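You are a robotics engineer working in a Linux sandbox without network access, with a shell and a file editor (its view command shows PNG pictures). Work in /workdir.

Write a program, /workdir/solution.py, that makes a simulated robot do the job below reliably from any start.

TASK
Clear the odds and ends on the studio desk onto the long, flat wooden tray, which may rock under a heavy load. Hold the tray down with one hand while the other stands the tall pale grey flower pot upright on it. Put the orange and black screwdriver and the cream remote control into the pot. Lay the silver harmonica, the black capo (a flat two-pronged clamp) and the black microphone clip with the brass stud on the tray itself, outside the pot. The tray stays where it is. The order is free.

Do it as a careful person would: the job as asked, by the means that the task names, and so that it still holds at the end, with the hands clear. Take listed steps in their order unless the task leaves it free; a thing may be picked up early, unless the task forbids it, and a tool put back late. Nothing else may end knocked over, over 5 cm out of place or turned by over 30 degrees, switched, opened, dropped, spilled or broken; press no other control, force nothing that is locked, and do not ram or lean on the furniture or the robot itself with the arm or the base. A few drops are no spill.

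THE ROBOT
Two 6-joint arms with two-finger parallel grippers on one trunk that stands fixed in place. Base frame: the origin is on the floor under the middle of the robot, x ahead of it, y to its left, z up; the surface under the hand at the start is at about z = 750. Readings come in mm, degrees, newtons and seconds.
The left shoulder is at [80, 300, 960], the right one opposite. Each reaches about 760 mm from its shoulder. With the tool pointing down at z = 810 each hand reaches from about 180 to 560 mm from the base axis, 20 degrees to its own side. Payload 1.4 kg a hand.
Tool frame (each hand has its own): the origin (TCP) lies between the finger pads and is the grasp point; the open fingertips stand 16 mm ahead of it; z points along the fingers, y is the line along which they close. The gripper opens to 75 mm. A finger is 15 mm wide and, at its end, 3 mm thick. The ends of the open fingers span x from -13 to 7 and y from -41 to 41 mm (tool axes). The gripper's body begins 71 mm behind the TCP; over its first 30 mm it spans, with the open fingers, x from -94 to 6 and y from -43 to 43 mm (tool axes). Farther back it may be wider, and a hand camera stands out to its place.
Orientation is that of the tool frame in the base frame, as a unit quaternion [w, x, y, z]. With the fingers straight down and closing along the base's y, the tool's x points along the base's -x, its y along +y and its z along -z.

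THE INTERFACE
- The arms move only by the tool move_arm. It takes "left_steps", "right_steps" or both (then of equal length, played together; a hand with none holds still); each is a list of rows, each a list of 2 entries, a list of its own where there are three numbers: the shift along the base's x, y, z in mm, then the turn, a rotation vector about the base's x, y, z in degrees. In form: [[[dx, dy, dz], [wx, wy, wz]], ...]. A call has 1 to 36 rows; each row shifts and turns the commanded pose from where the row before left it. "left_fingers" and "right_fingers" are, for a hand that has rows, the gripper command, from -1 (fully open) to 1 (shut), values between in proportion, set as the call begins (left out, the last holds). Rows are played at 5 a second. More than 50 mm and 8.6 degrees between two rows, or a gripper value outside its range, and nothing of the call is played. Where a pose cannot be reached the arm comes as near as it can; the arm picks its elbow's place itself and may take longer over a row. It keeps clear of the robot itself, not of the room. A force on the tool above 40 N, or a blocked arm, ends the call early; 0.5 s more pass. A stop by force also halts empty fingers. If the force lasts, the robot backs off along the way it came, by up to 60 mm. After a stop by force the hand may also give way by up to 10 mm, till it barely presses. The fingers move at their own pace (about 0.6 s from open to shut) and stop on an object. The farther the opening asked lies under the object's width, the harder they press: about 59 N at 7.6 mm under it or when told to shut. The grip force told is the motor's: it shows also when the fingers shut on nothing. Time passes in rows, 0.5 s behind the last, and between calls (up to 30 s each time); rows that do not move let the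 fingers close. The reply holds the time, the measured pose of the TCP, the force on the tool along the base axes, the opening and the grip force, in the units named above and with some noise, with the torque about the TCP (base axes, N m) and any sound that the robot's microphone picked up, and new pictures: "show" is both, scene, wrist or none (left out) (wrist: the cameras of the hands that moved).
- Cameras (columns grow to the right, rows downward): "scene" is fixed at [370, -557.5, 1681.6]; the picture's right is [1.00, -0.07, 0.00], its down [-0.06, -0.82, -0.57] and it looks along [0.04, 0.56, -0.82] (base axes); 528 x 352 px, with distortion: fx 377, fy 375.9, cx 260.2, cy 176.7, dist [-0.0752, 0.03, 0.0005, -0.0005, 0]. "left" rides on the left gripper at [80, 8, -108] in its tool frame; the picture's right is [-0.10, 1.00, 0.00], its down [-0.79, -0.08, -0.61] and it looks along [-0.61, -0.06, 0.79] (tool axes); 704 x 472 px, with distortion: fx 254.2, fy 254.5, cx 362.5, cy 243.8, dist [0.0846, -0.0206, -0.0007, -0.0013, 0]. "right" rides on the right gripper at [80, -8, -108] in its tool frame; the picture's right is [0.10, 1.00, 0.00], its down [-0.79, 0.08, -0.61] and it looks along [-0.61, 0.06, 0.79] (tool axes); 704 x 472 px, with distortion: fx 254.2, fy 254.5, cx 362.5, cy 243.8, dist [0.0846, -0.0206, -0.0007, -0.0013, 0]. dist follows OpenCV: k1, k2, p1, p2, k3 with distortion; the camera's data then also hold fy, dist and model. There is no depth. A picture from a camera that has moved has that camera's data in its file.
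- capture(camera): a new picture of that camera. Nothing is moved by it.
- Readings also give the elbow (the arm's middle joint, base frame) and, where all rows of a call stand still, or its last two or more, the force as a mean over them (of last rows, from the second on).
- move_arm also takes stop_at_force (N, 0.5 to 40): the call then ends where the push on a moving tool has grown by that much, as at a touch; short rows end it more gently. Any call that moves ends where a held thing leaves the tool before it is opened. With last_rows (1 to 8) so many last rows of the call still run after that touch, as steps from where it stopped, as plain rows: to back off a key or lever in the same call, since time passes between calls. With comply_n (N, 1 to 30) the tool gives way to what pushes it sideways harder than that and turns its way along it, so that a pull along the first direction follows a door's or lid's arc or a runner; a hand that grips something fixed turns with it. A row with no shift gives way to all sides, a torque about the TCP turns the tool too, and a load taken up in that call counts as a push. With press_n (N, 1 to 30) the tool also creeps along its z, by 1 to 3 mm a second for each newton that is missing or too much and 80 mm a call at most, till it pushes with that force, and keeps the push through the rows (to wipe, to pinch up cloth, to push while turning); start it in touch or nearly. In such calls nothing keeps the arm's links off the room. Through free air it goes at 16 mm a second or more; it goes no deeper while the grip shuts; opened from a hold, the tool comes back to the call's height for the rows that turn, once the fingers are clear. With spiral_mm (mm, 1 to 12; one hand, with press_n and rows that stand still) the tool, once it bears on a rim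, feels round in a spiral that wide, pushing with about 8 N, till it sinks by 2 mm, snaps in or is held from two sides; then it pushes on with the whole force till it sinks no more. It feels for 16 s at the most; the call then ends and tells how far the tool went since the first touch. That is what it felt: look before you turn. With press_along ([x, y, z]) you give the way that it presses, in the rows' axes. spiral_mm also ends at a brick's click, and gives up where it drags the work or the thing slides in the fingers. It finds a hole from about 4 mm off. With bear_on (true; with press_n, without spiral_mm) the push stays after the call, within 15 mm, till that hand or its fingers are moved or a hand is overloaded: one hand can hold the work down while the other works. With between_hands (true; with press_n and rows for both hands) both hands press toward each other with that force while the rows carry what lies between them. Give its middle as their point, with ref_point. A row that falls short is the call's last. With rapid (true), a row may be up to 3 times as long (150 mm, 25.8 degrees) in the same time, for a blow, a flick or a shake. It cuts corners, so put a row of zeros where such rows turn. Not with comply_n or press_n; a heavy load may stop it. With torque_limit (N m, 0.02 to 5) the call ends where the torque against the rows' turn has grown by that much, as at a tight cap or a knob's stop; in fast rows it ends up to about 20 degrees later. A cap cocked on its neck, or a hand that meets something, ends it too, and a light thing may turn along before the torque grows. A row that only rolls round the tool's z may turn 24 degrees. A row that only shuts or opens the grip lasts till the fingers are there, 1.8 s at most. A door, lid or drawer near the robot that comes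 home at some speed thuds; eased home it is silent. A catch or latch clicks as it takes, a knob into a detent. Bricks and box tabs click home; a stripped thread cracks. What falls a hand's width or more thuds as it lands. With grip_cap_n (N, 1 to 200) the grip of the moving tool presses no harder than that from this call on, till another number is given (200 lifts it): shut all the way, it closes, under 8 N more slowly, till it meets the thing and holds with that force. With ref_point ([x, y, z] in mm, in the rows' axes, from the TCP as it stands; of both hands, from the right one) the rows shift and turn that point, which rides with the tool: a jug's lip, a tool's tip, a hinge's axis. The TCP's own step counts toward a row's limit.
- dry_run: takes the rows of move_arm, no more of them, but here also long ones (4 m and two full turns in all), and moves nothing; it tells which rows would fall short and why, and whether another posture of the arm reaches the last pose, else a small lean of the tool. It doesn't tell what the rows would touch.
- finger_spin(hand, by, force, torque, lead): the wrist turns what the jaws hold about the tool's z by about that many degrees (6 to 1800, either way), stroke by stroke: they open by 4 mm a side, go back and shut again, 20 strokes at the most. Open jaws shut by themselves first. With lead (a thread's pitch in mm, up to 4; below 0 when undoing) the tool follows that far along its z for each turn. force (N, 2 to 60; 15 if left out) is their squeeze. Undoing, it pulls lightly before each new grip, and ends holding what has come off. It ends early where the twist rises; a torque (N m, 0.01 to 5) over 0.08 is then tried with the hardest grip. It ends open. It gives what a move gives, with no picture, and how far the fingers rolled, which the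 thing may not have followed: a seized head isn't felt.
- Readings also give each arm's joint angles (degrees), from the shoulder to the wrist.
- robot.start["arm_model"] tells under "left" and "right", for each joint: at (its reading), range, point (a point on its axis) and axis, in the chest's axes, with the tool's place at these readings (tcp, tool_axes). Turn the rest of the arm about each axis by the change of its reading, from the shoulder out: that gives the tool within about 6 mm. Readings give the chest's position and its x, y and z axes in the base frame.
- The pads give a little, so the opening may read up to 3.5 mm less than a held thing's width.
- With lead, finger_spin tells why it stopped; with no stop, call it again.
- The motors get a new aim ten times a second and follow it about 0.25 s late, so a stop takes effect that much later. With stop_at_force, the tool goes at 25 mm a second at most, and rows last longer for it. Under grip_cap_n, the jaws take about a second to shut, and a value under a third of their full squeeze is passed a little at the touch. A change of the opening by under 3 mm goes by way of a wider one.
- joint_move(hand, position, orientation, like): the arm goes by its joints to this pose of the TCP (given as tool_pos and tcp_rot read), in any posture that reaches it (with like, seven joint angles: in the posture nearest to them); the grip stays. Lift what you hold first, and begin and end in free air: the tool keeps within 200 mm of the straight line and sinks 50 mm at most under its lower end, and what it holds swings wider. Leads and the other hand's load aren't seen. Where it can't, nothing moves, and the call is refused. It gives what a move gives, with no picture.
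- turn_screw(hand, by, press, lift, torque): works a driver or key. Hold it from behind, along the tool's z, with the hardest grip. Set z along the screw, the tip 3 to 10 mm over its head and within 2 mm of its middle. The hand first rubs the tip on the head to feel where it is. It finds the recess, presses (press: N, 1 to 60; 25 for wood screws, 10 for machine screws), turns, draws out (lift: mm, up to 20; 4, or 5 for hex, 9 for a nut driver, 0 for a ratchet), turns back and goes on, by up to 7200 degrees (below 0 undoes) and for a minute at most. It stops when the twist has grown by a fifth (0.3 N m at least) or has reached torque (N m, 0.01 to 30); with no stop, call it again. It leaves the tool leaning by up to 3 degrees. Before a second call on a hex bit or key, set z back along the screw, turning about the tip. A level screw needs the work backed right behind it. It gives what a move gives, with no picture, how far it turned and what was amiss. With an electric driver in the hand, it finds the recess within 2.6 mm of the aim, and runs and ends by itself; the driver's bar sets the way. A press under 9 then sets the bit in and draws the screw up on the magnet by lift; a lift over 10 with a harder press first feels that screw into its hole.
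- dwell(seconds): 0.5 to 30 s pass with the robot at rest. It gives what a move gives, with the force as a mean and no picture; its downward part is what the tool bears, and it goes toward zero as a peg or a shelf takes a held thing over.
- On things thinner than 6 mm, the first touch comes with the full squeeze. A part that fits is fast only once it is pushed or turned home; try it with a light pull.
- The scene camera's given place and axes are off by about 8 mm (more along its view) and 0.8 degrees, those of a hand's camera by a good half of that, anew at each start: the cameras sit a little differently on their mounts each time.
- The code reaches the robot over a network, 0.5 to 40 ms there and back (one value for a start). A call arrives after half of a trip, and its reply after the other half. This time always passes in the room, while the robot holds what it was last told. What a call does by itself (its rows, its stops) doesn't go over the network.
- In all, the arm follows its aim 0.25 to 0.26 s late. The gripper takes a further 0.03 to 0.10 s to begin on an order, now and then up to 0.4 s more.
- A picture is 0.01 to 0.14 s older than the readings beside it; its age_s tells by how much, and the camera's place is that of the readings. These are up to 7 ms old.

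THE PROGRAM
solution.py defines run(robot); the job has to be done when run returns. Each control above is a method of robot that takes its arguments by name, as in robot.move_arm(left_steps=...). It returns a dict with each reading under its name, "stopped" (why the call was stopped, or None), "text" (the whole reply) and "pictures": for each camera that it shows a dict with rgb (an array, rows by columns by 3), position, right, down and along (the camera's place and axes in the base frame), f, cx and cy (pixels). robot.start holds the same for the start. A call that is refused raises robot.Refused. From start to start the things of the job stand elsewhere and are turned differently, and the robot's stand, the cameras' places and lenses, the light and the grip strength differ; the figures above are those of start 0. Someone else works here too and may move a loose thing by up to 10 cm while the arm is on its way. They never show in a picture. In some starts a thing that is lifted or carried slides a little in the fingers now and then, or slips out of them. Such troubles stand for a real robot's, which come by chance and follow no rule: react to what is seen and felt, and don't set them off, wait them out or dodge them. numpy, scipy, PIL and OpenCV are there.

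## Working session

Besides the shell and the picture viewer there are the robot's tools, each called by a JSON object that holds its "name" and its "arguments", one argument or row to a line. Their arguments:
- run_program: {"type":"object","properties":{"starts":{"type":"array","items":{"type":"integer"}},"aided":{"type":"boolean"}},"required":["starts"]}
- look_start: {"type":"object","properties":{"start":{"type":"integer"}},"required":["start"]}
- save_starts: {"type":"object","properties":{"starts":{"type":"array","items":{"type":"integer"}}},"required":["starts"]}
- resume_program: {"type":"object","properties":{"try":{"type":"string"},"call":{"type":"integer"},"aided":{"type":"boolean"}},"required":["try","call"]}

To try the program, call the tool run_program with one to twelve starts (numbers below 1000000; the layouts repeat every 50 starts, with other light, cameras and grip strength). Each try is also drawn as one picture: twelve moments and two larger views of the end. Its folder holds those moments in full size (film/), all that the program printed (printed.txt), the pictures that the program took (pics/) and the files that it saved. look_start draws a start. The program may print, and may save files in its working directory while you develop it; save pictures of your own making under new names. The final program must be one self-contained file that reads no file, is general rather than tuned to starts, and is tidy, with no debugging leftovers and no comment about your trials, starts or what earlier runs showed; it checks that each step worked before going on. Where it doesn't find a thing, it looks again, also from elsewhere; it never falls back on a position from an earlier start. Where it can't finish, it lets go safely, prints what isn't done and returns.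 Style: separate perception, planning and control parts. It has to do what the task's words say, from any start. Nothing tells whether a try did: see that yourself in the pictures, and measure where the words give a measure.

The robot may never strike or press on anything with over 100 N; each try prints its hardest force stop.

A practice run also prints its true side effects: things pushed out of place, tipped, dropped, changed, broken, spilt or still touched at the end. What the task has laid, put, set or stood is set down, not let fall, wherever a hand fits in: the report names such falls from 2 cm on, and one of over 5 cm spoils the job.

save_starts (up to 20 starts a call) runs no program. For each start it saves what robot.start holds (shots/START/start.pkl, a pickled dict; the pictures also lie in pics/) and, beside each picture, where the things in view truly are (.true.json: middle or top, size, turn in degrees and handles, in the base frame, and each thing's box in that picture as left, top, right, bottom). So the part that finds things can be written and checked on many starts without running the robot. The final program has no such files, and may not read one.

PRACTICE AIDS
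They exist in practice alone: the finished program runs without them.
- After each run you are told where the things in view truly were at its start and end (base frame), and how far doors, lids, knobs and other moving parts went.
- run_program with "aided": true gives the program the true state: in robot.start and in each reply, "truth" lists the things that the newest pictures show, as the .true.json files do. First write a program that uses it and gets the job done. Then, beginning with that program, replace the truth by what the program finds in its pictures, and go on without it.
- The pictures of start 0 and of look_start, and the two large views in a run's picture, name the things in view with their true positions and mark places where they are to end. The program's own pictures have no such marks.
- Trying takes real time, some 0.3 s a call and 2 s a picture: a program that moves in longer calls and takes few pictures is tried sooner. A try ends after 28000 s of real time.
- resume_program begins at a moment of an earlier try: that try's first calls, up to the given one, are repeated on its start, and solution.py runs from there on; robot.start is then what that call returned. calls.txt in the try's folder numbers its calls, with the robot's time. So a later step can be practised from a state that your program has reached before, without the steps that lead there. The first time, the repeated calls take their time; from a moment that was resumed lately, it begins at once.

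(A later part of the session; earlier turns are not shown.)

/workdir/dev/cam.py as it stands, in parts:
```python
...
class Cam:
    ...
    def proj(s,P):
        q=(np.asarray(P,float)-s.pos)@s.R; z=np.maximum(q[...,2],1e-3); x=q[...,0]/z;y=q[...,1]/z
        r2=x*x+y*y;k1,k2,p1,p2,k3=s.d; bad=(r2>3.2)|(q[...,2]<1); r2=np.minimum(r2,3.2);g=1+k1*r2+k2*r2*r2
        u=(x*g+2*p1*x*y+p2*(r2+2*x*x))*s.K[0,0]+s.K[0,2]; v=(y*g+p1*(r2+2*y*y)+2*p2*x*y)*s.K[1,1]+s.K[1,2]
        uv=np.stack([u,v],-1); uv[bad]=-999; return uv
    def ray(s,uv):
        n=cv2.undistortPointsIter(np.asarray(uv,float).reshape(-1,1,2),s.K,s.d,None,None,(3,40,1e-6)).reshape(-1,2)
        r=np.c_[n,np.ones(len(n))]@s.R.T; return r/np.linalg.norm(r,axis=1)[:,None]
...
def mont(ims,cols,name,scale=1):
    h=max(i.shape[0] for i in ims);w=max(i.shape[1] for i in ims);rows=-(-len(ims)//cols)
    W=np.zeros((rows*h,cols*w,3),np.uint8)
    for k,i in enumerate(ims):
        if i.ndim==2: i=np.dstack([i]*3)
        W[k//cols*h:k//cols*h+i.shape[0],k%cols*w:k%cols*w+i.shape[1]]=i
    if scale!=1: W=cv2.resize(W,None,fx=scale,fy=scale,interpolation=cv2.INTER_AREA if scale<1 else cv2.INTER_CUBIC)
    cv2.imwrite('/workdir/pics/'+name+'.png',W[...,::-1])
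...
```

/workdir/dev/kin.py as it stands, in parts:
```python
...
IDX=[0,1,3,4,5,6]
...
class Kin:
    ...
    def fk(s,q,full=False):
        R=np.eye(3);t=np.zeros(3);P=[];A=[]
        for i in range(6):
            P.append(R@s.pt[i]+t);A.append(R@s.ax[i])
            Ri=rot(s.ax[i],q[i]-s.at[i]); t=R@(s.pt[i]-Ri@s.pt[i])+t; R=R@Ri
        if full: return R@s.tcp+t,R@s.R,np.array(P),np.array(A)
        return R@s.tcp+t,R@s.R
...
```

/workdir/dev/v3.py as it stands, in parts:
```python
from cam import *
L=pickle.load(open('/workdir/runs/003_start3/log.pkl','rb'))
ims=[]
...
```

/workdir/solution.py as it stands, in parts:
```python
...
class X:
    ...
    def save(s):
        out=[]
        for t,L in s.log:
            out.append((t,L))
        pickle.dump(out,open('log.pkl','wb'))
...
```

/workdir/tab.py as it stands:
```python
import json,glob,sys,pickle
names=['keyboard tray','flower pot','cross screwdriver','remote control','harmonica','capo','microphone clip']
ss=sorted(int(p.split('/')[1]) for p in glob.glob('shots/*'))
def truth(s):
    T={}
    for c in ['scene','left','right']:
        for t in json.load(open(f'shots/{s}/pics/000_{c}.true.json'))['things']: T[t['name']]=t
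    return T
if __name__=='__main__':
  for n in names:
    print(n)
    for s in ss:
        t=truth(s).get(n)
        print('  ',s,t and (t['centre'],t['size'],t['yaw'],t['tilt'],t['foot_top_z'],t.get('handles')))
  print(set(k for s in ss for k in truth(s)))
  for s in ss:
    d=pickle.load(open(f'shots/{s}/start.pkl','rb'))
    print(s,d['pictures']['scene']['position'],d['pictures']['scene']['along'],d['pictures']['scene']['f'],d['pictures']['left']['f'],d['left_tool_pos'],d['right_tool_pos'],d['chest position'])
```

```bash
cd /workdir; python3 -c "
import pickle
for s in (4,9,8):
    L=pickle.load(open(f'runs/004_start{s}/log.pkl','rb'));prev=None
    for i,(t,l) in enumerate(L):
        k=[x for x in l['text'].split('\n') if 'hardest' in x or 'sound' in x]
        if k!=prev or l['stopped']: print(s,i,t,l['time_s'],k,l['stopped'],l['right_tool_pos'],l['right_joint angles'],l['right_ft_force'])
        prev=k
print(l.keys())
"; python3 -c "
from PIL import Image
import glob
W=Image.new('RGB',(1920,800))
for j,s in enumerate((4,9)):
  f=sorted(glob.glob(f'runs/004_start{s}/film/*'));print(f[3:6])
  for k in range(3): W.paste(Image.open(f[3+k]),(640*k,400*j))
W.save('pics/b.png')"
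```

```text
4 0 start 0.0 [] None [398.1, -301.0, 884.4] [-0.4, 26.7, 0.0, 93.3, 59.7, 89.6, -0.2] [0.1, 0.0, 0.4]
4 9 remote 27.2 ['hardest press of base, trunk or arm so far: 32 N'] None [448.9, -229.2, 848.9] [-6.2, 43.0, 0.0, 85.8, 59.3, 61.8, 61.4] [6.3, 21.9, 1.8]
4 10  30.7 ['hardest press of base, trunk or arm so far: 33 N'] None [380.5, -299.5, 896.6] [-0.2, 23.2, 0.0, 95.9, 61.6, 89.7, 0.6] [3.6, 0.1, 0.7]
4 25 touch 68.1 ['hardest press of base, trunk or arm so far: 33 N'] stopped in row 18 (left hand): the force on the tool changed by as much as was asked; the commanded pose now lies on the row's line, as far along as the tool got [380.1, -330.6, 924.1] [-4.6, 21.8, 0.0, 91.4, 67.2, 90.4, -4.5] [-0.2, 0.4, 0.2]
9 0 start 0.0 [] None [397.5, -299.4, 884.7] [0.0, 26.7, 0.0, 93.3, 59.9, 89.7, -0.3] [-0.5, 0.3, -0.6]
9 9 remote 25.6 ['hardest press of base, trunk or arm so far: 36 N'] stopped in row 19 (right hand): the arm was blocked (forearm on something outside); the commanded pose is now the measured one [337.7, -304.6, 849.2] [-13.5, 29.8, 0.0, 104.5, 59.5, 68.8, 0.5] [-0.3, 5.8, 0.0]
9 25 touch 65.4 ['hardest press of base, trunk or arm so far: 36 N'] stopped in row 17 (left hand): the force on the tool changed by as much as was asked; the commanded pose now lies on the row's line, as far along as the tool got [381.2, -288.3, 929.2] [12.5, 15.6, 0.0, 99.7, 62.7, 99.0, -47.4] [-0.2, 0.9, 0.2]
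8 0 start 0.0 [] None [396.9, -300.8, 884.0] [0.2, 26.8, 0.0, 93.4, 59.9, 90.6, -0.3] [0.2, 0.9, -0.6]
8 9 remote 25.1 ['hardest press of base, trunk or arm so far: 42 N'] stopped in row 16 (right hand): the arm was blocked (forearm on something outside); the commanded pose is now the measured one [390.3, -378.9, 847.6] [-18.4, 42.9, 0.0, 80.5, 71.5, 72.8, -28.0] [2.1, 1.8, 1.0]
8 25 touch 65.8 ['hardest press of base, trunk or arm so far: 42 N'] stopped in row 20 (left hand): the force on the tool changed by as much as was asked; the commanded pose now lies on the row's line, as far along as the tool got [387.8, -284.1, 927.7] [15.4, 12.3, 0.0, 105.2, 58.7, 100.9, -68.7] [0.4, 0.2, -0.6]
dict_keys(['stopped', 'text', 'time_s', 'left_tool_pos', 'left_tcp_rot', 'left_ft_force', 'left_mean force', 'left_wrist_torque', 'left_width', 'left_grasp_force', 'left_joint angles', 'left_elbow', 'right_tool_pos', 'right_tcp_rot', 'right_ft_force', 'right_mean force', 'right_wrist_torque', 'right_width', 'right_grasp_force', 'right_joint angles', 'right_elbow', "left joints allow a turn about the tool's z of", 'chest position', 'chest axes', 'hardest press of base, trunk or arm so far', 'stops so far', 'truth', 'pictures'])
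['runs/004_start4/film/03_27s.png', 'runs/004_start4/film/04_33s.png', 'runs/004_start4/film/05_38s.png']
['runs/004_start9/film/03_26s.png', 'runs/004_start9/film/04_31s.png', 'runs/004_start9/film/05_36s.png']
```

View /workdir/pics/b.png

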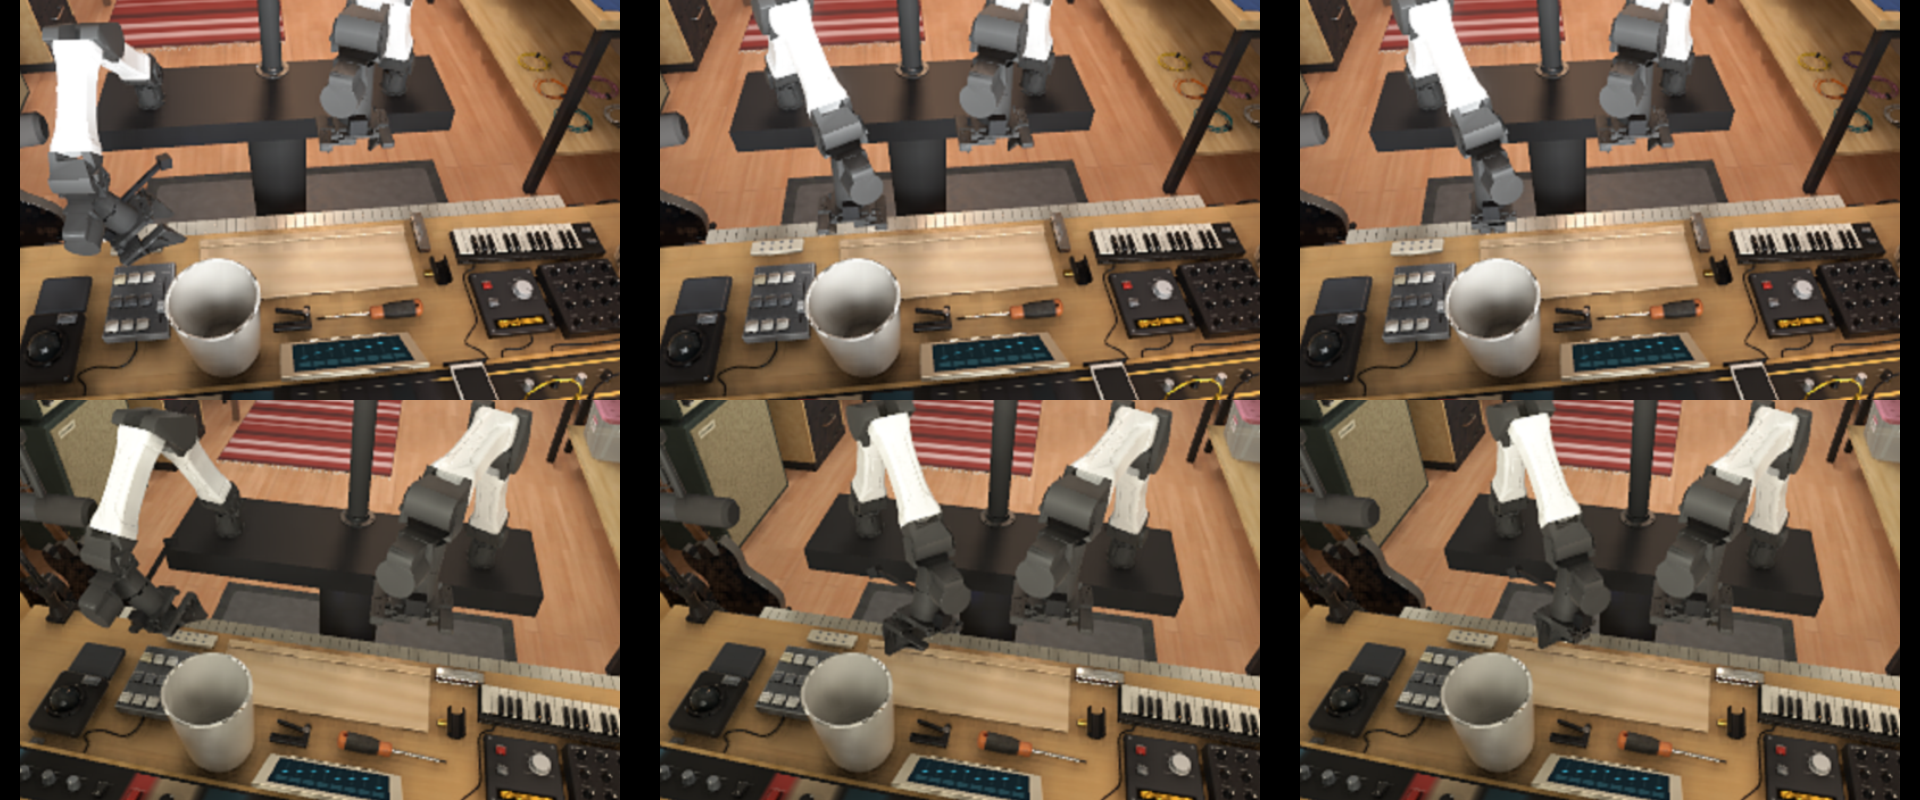

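```bash
cd /workdir; cat > dev/v5.py <<'E'
from cam import *
from kin import *
import sys; sys.path.insert(0,'/workdir')
from tab import truth
def sc(s):
    c=Cam(pickle.load(open(f'shots/{s}/start.pkl','rb'))['pictures']['scene']); c.pos[:2]-=truth(s)['keyboard tray']['centre'][:2]; return c
def tri(o):
    A=np.zeros((3,3));b=np.zeros(3)
    for s,uv in o.items():
        c=sc(s);r=c.ray([uv])[0];M=np.eye(3)-np.outer(r,r);A+=M;b+=M@c.pos
    P=np.linalg.solve(A,b);print(P,[ (sc(s).proj(P[None])[0]-uv).round() for s,uv in o.items()]);return P
m=tri({1:(107,148),2:(88,157),3:(88,97),5:(66,135),6:(48,125),9:(68,98),11:(43,130),0:(240,325),4:(18,123),8:(28,188)})
tri({1:(32,155),2:(5,168),3:(15,88)})
tri({7:(462,96),8:(468,36),10:(478,97),1:(462,145)})
tri({7:(490,148),8:(487,116),10:(505,158),1:(468,197)})
for s in (4,9,8):
    L=pickle.load(open(f'runs/004_start{s}/log.pkl','rb'));K=Kin(L[0][1]['arm_model']['right'])
    P=K.fk(np.array(L[9][1]['right_joint angles'])[IDX],True)[2];P[:,:2]-=truth(s)['keyboard tray']['centre'][:2];print(s,P[2],P[3],P[4])
ims=[]
for s in (1,2,3,15):
    c=sc(s);u,v=np.int32(c.proj(m[None])[0]);im=np.pad(c.rgb,((200,200),(200,200),(0,0)))[v+120:v+330,u+90:u+260];ims.append(im)
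mont(ims,4,'a',2.5)
E
python3 dev/v5.py
```

```text
[ -43.42 -421.42 1089.63] [array([-2.,  2.]), array([ 5., -4.]), array([-2., -0.]), array([  2., -10.]), array([-7.,  4.]), array([-4.,  7.]), array([10., -6.]), array([5., 6.]), array([8., 6.]), array([-6., -3.])]
[  -7.59 -570.42 1118.93] [array([7., 2.]), array([-9.,  2.]), array([-1., -3.])]
[-65.26 704.64 899.76] [array([ 8., -2.]), array([-1.,  5.]), array([-8., -6.]), array([-0.,  3.])]
[147.51 579.83 873.76] [array([6., 8.]), array([-1.,  1.]), array([-4., -9.]), array([-1.,  1.])]
4 [-241.16 -361.63 1153.1 ] [ -13.96 -386.29 1046.33] [  14.61 -389.44  967.52]
9 [-192.95 -325.28 1189.12] [  18.24 -375.94 1060.95] [  38.38 -380.87  979.67]
8 [-200.47 -303.   1153.36] [  24.9  -377.97 1068.65] [  43.02 -384.04  986.93]
```

View /workdir/pics/a.png

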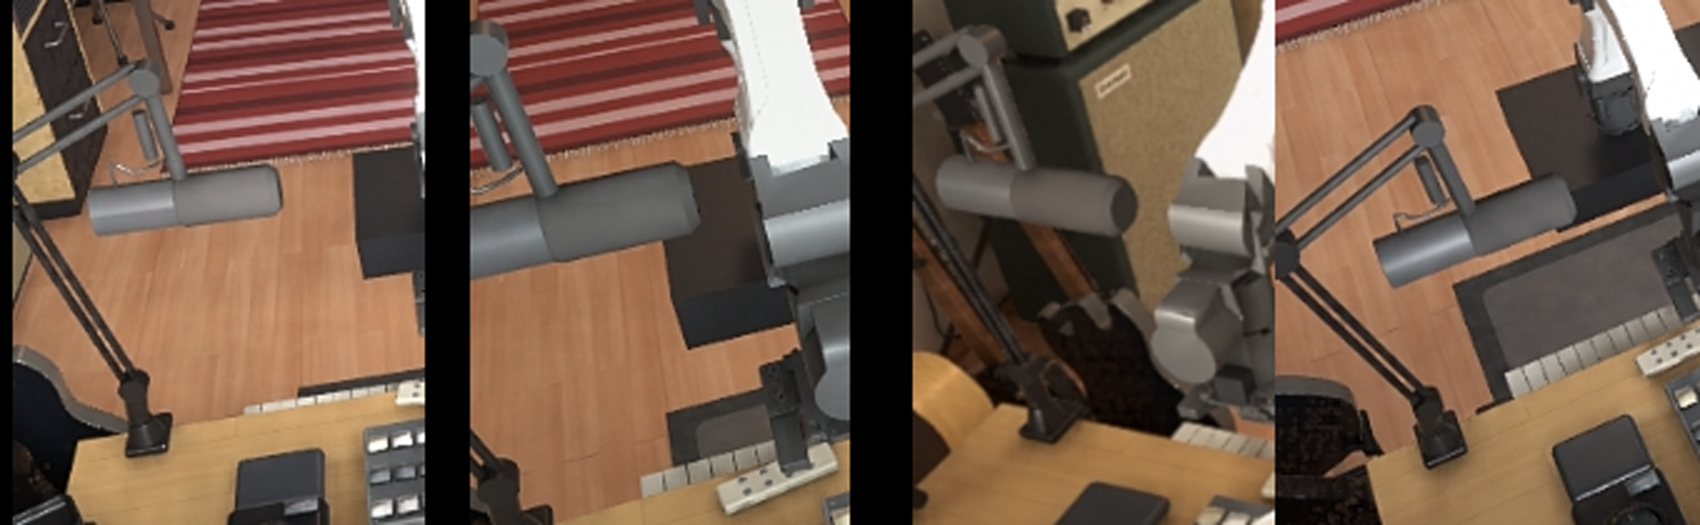

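```bash
cd /workdir; cat > dev/v6.py <<'E'
from cam import *
L=pickle.load(open('runs/004_start4/log.pkl','rb'))
ims=[p['rgb'] for i in (8,16,17,18,19,20,21,22,23) for p in L[i][1]['pictures'].values()]
mont(ims,3,'a')
E
python3 dev/v6.py
```

```text
(no output)
```

View /workdir/pics/a.png

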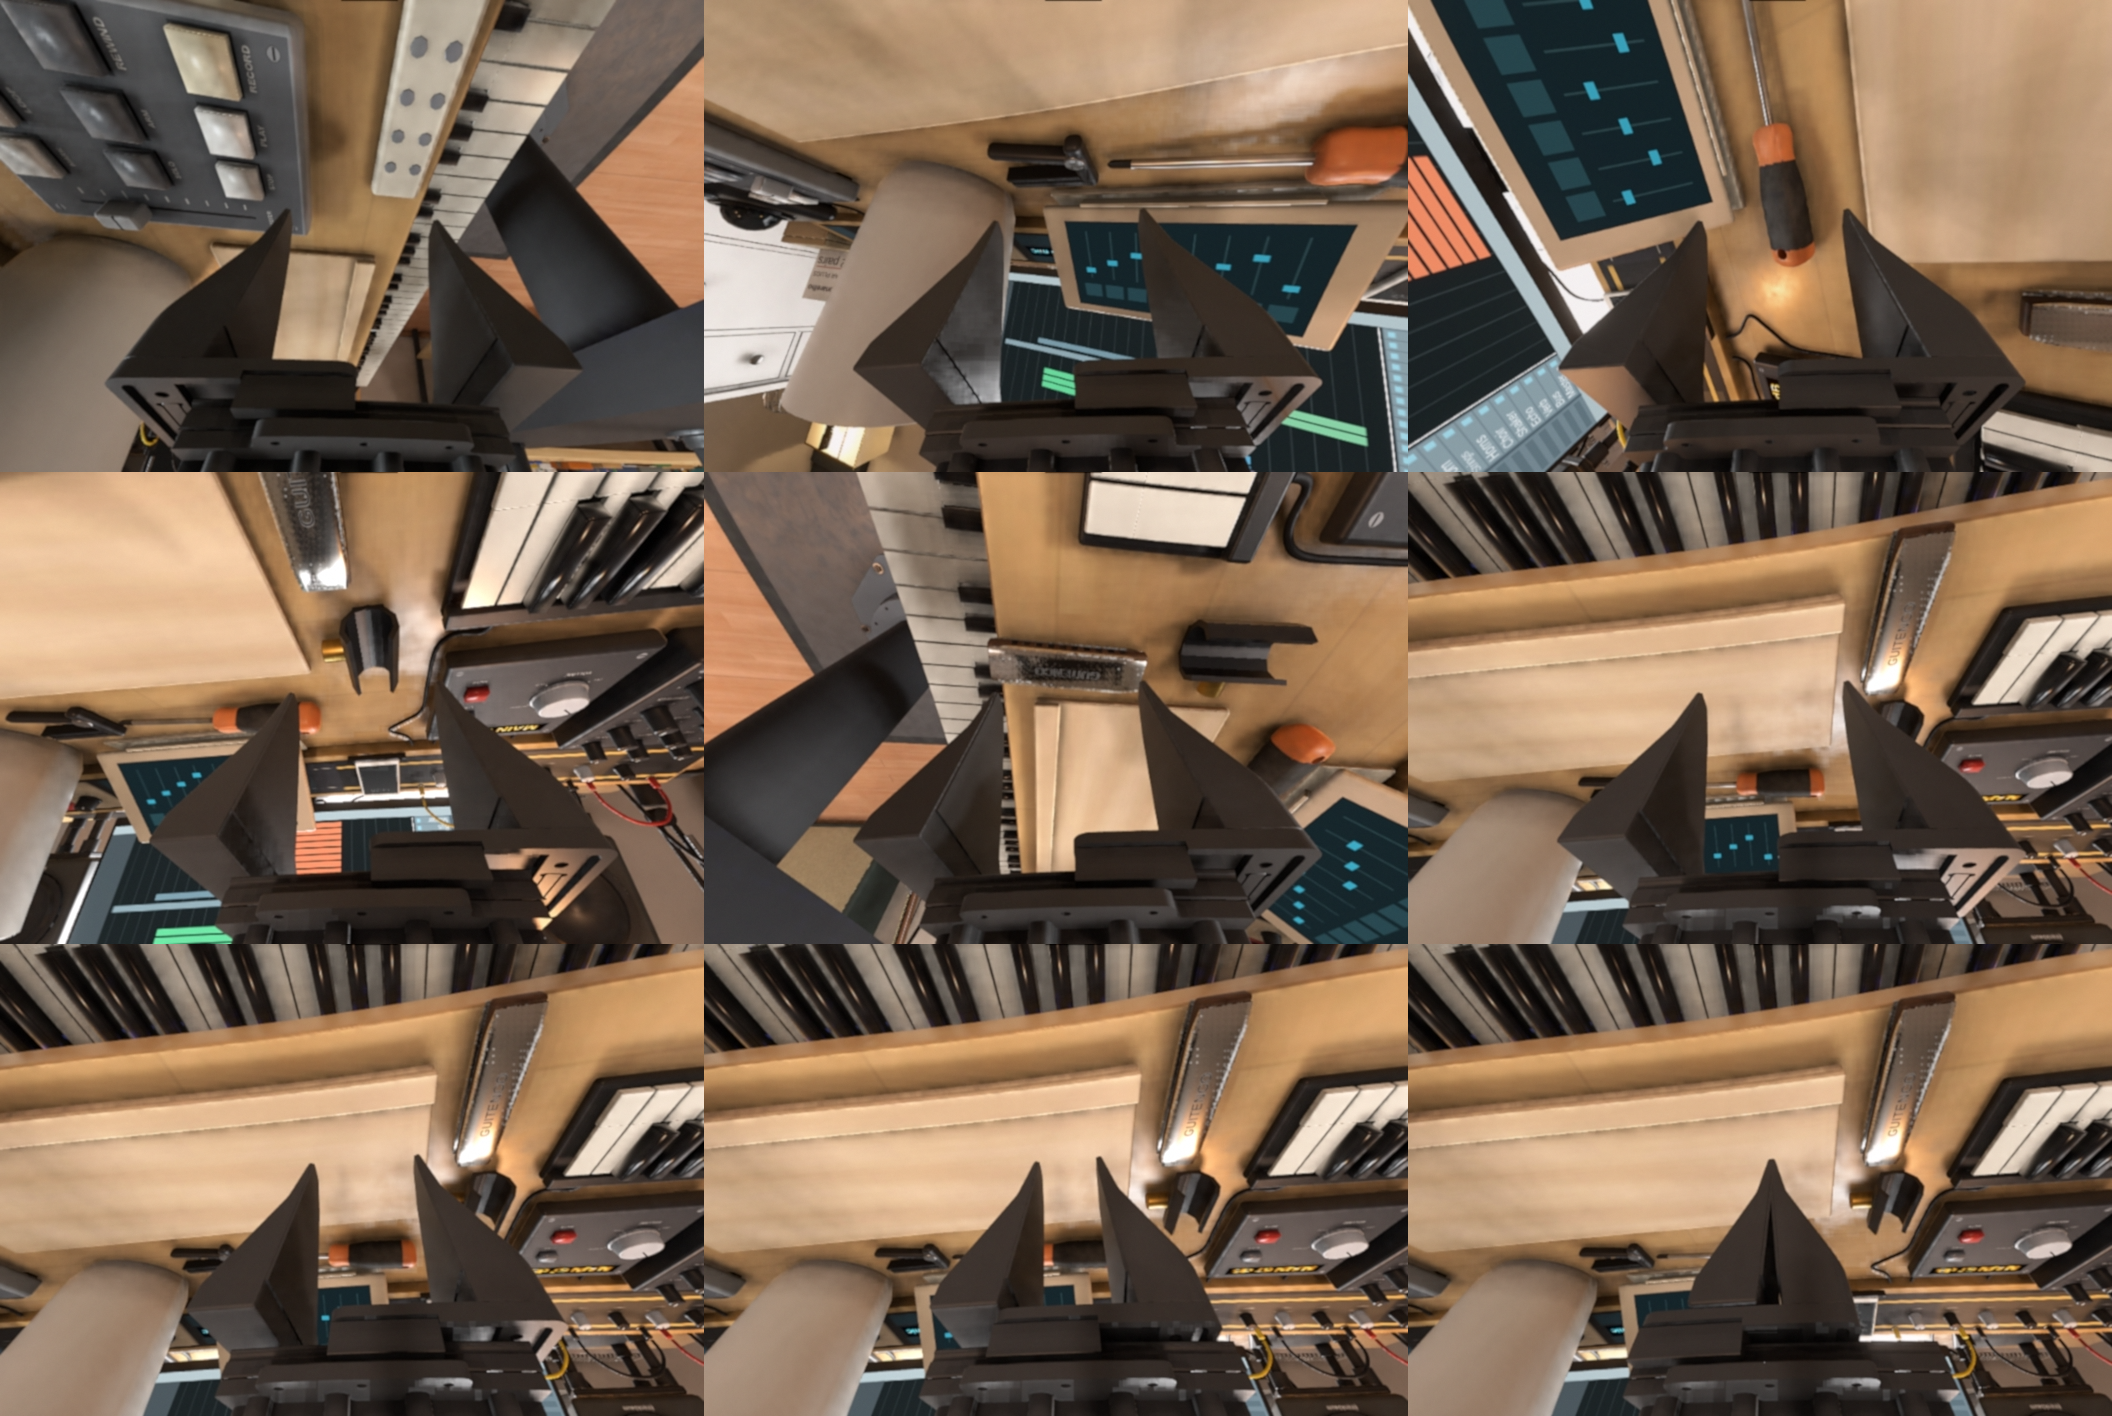

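```bash
cd /workdir; cat > dev/v7.py <<'E'
from cam import *
L=pickle.load(open('/workdir/runs/003_start3/log.pkl','rb'))
h='right'
S=np.array([l[1]['pictures'][h]['rgb'] for l in L if h in l[1]['pictures']])
im=np.percentile(S,75,axis=0).astype(np.uint8)[190:472,110:590]
im=cv2.resize(im,None,fx=3,fy=3,interpolation=cv2.INTER_CUBIC)
for u in range(120,590,20): cv2.putText(im,str(u),((u-110)*3-10,12),0,.4,(0,255,0));
for v in range(200,472,20): cv2.putText(im,str(v),(0,(v-190)*3+4),0,.4,(0,255,0))
for u in range(120,590,20):
    for v in range(200,472,20): cv2.circle(im,((u-110)*3+1,(v-190)*3+1),1,(0,255,0),-1)
mont([im],1,'a')
E
python3 dev/v7.py
```

```text
(no output)
```

View /workdir/pics/a.png

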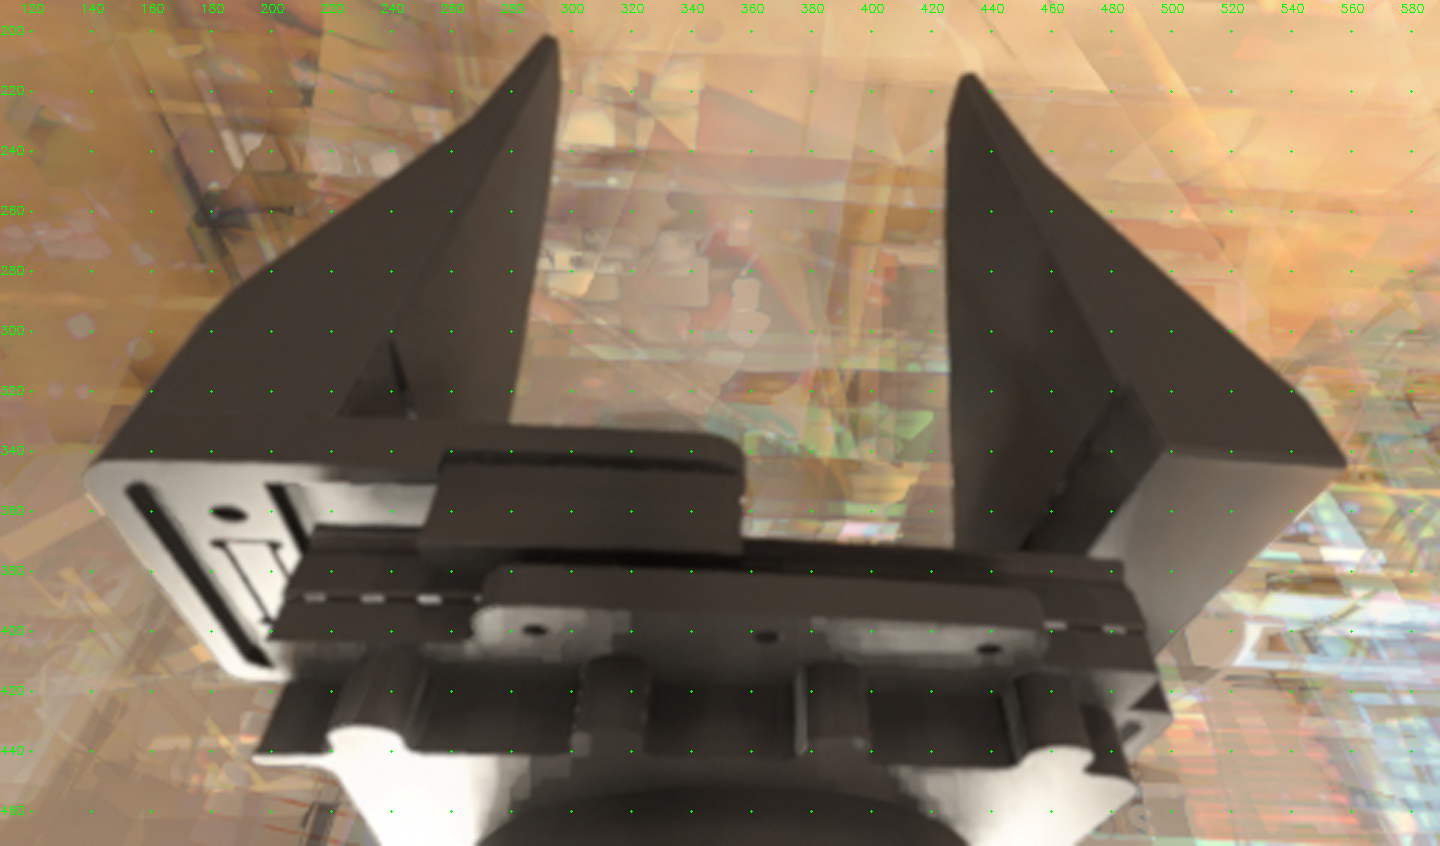

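```bash
cd /workdir; cat > dev/fing.py <<'E'
from cam import *
from scipy.optimize import least_squares
from scipy.ndimage import map_coordinates, gaussian_filter
import itertools
# nominal mount
D=[]
for s in range(36):
    d=pickle.load(open(f'shots/{s}/start.pkl','rb'))
    for h in ['left','right']: D.append((s,h,d))
M={}
for h in ['left','right']:
    T=[];Rs=[]
    for s,hh,d in D:
        if hh==h:
            R=Ro.from_quat(d[h+'_tcp_rot'],scalar_first=True).as_matrix();c=Cam(d['pictures'][h]);T.append(R.T@(c.pos-d[h+'_tool_pos']));Rs.append(R.T@c.R)
    M[h]=(np.median(T,0),Ro.from_matrix(Rs).mean().as_matrix());print(h,M[h][0],np.std(T,0),M[h][1].T.round(4).tolist())
for s in (4,8,9):
    for t,l in pickle.load(open(f'runs/004_start{s}/log.pkl','rb'))[1:]:
        for h in l['pictures']:
            if h!='scene' and t in('fing','survey'): D.append((s,h,l))
def cam(l,h,x):
    c=Cam(l['pictures'][h]);c.pos=M[h][0]+x[:3];c.R=Ro.from_rotvec(np.radians(x[3:])).as_matrix()@M[h][1];return c
c=cam(D[7][2],'right',np.zeros(6))
r=c.ray([(150,331),(182,291),(267,229),(290,203),(295,203),(296,220),(280,322),(285,331),(345,335)])
V=np.array([c.pos+q*((7-c.pos[0])/q[0] if i not in(5,6) else (-37.5-c.pos[1])/q[1]) for i,q in enumerate(r)]);V[:,1]=-V[:,1]-37.5;print(V)
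V0=V.copy()
def pts(V,h,w):
    sg=1 if h=='left' else -1;P=[];T=[]
    for side in (-1,1):
        segs=[(0,1,4),(1,2,12),(2,3,6),(3,4,2),(4,5,4),(5,6,12)]+([(7,8,6)] if side==sg else [])
        for a,b,n in segs:
            t=((np.arange(n)+.5)/n*.8+.1)[:,None];P.append((V[a]+t*(V[b]-V[a])+[0,w/2,0])*[1,side,1]);T.append(np.tile((V[b]-V[a])*[1,side,1]*-side,(n,1)))
    return np.vstack(P),np.vstack(T)*.01
def nrm(c,P,T):
    uv=c.proj(P);t=c.proj(P+T)-uv;t/=np.linalg.norm(t,axis=-1)[...,None];return uv,np.stack([t[...,1],-t[...,0]],-1)
G=[np.sqrt(gaussian_filter(l['pictures'][h]['rgb'].max(2).astype(float),.7)) for s,h,l in D]
def samp(g,uv): return map_coordinates(g,[uv[...,1],uv[...,0]],order=1,mode='nearest')
X={}
grid=np.array(list(itertools.product(np.arange(-9,9.1,1),repeat=3)))
for (s,h,l),g in zip(D[:72],G):
    c=cam(l,h,np.zeros(6));P,T=pts(V,h,l[h+'_width']);uv,n=nrm(c,P[None]-grid[:,None],T[None])
    sc=np.clip(samp(g,uv+2.5*n)-samp(g,uv-2.5*n),-1,2).mean(1);X[s,h]=np.r_[grid[sc.argmax()],0,0,0]
keys=list(X)
for it in range(5):
    O=[]
    for (s,h,l),g in zip(D,G):
        c=cam(l,h,X[s,h]);P,T=pts(V,h,l[h+'_width']);uv,n=nrm(c,P,T);o=np.arange(-4,4.1,.25)
        q=uv[:,None]+o[:,None]*n[:,None];gr=samp(g,q+.7*n[:,None])**2-samp(g,q-.7*n[:,None])**2;k=gr.argmax(1)
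        O.append((uv+o[k][:,None]*n,n,gr.max(1)>10,c))
    def res(i,x,V):
        s,h,l=D[i];c=O[i][3];c.pos=M[h][0]+x[:3];c.R=Ro.from_rotvec(np.radians(x[3:])).as_matrix()@M[h][1]
        return ((c.proj(pts(V,h,l[h+'_width'])[0])-O[i][0])*O[i][1]).sum(1)*O[i][2]
    for jt in range(3):
        N=72*6+V.size;H=np.zeros((N,N));b=np.zeros(N);rs=[]
        for i,(s,h,l) in enumerate(D):
            x=X[s,h];r=res(i,x,V);rs+=list(r[O[i][2]])
            J=np.array([(res(i,x+e*.01,V)-r)/.01 for e in np.eye(6)]+[(res(i,x,V+e.reshape(-1,3)*.01)-r)/.01 for e in np.eye(V.size)]).T
            w=1/(1+(r/.7)**2)/1.0**2;ix=np.r_[keys.index((s,h))*6+np.arange(6),432+np.arange(V.size)]
            H[np.ix_(ix,ix)]+=J.T@(J*w[:,None]);b[ix]+=J.T@(r*w)
        pr=1/np.r_[np.tile([3,3,3,.35,.35,.35],72),np.full(V.size,5.)]**2;xx=np.r_[np.ravel([X[k] for k in keys]),(V-V0).ravel()]
        xx-=np.linalg.solve(H+np.diag(pr),b+pr*xx)
        for j,k in enumerate(keys): X[k]=xx[6*j:6*j+6]
        V=V0+xx[432:].reshape(-1,3)
    print(it,np.median(np.abs(rs)))
print(V);A=np.array(list(X.values()));print(A[::2].mean(0),A[1::2].mean(0),A.std(0),np.abs(A).max(0))
for s in (3,4,8,9): print(s,X[s,'left'],X[s,'right'])
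pickle.dump((M,V,X),open('dev/fing.pkl','wb'))
E
time python3 dev/fing.py
```

```text
left [  79.79    7.69 -107.94] [0.38 0.37 0.15] [[-0.0976, 0.9952, 0.0002], [-0.7871, -0.0771, -0.612], [-0.609, -0.0598, 0.7909]]
right [  79.72   -7.77 -108.07] [0.38 0.3  0.47] [[0.0976, 0.9952, 0.0], [-0.7874, 0.0772, -0.6116], [-0.6087, 0.0597, 0.7911]]
[[  7.    24.62 -62.42]
 [  7.    24.29 -47.33]
 [  7.     8.32  -7.89]
 [  7.     3.49  18.27]
 [  7.     0.89  18.77]
 [ -1.28   0.    14.36]
 [-31.54   0.   -31.27]
 [  7.   -12.63 -60.98]
 [  7.   -31.31 -61.4 ]]
0 0.36263761118675825
1 0.2806869439440455
2 0.25650864178383975
3 0.24939631656440073
4 0.2479870130304116
[[ 10.78  20.83 -58.85]
 [  8.12  23.34 -54.29]
 [  6.93   7.07 -12.11]
 [  6.94   2.28  14.88]
 [  5.31   0.17  16.3 ]
 [ -6.44  -0.35  14.14]
 [-39.52   1.2  -24.2 ]
 [  9.35 -12.85 -64.8 ]
 [  9.25 -31.55 -64.71]]
[ 0.41  0.15 -1.02 -0.11  0.04  0.06] [-0.36 -0.39  1.16 -0.1  -0.03  0.  ] [3.41 2.53 4.22 0.22 0.22 0.18] [10.08  7.47 10.09  0.74  0.64  0.53]
3 [ 1.07  5.91 -5.94 -0.32  0.23  0.11] [-2.37  0.07 -0.57  0.02 -0.15 -0.03]
4 [-3.19 -0.35  7.54  0.38 -0.1   0.02] [-4.25  0.65  8.09 -0.28  0.08  0.46]
8 [-3.38 -1.48  5.95  0.15 -0.04 -0.09] [ 0.6  -1.59  3.64 -0.1  -0.24  0.05]
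9 [ 1.59 -1.9  -2.32 -0.06 -0.23 -0.02] [-3.14 -2.5   7.15 -0.15  0.44  0.16]
real	0m29.884s
user	0m28.399s
sys	0m1.011s
```

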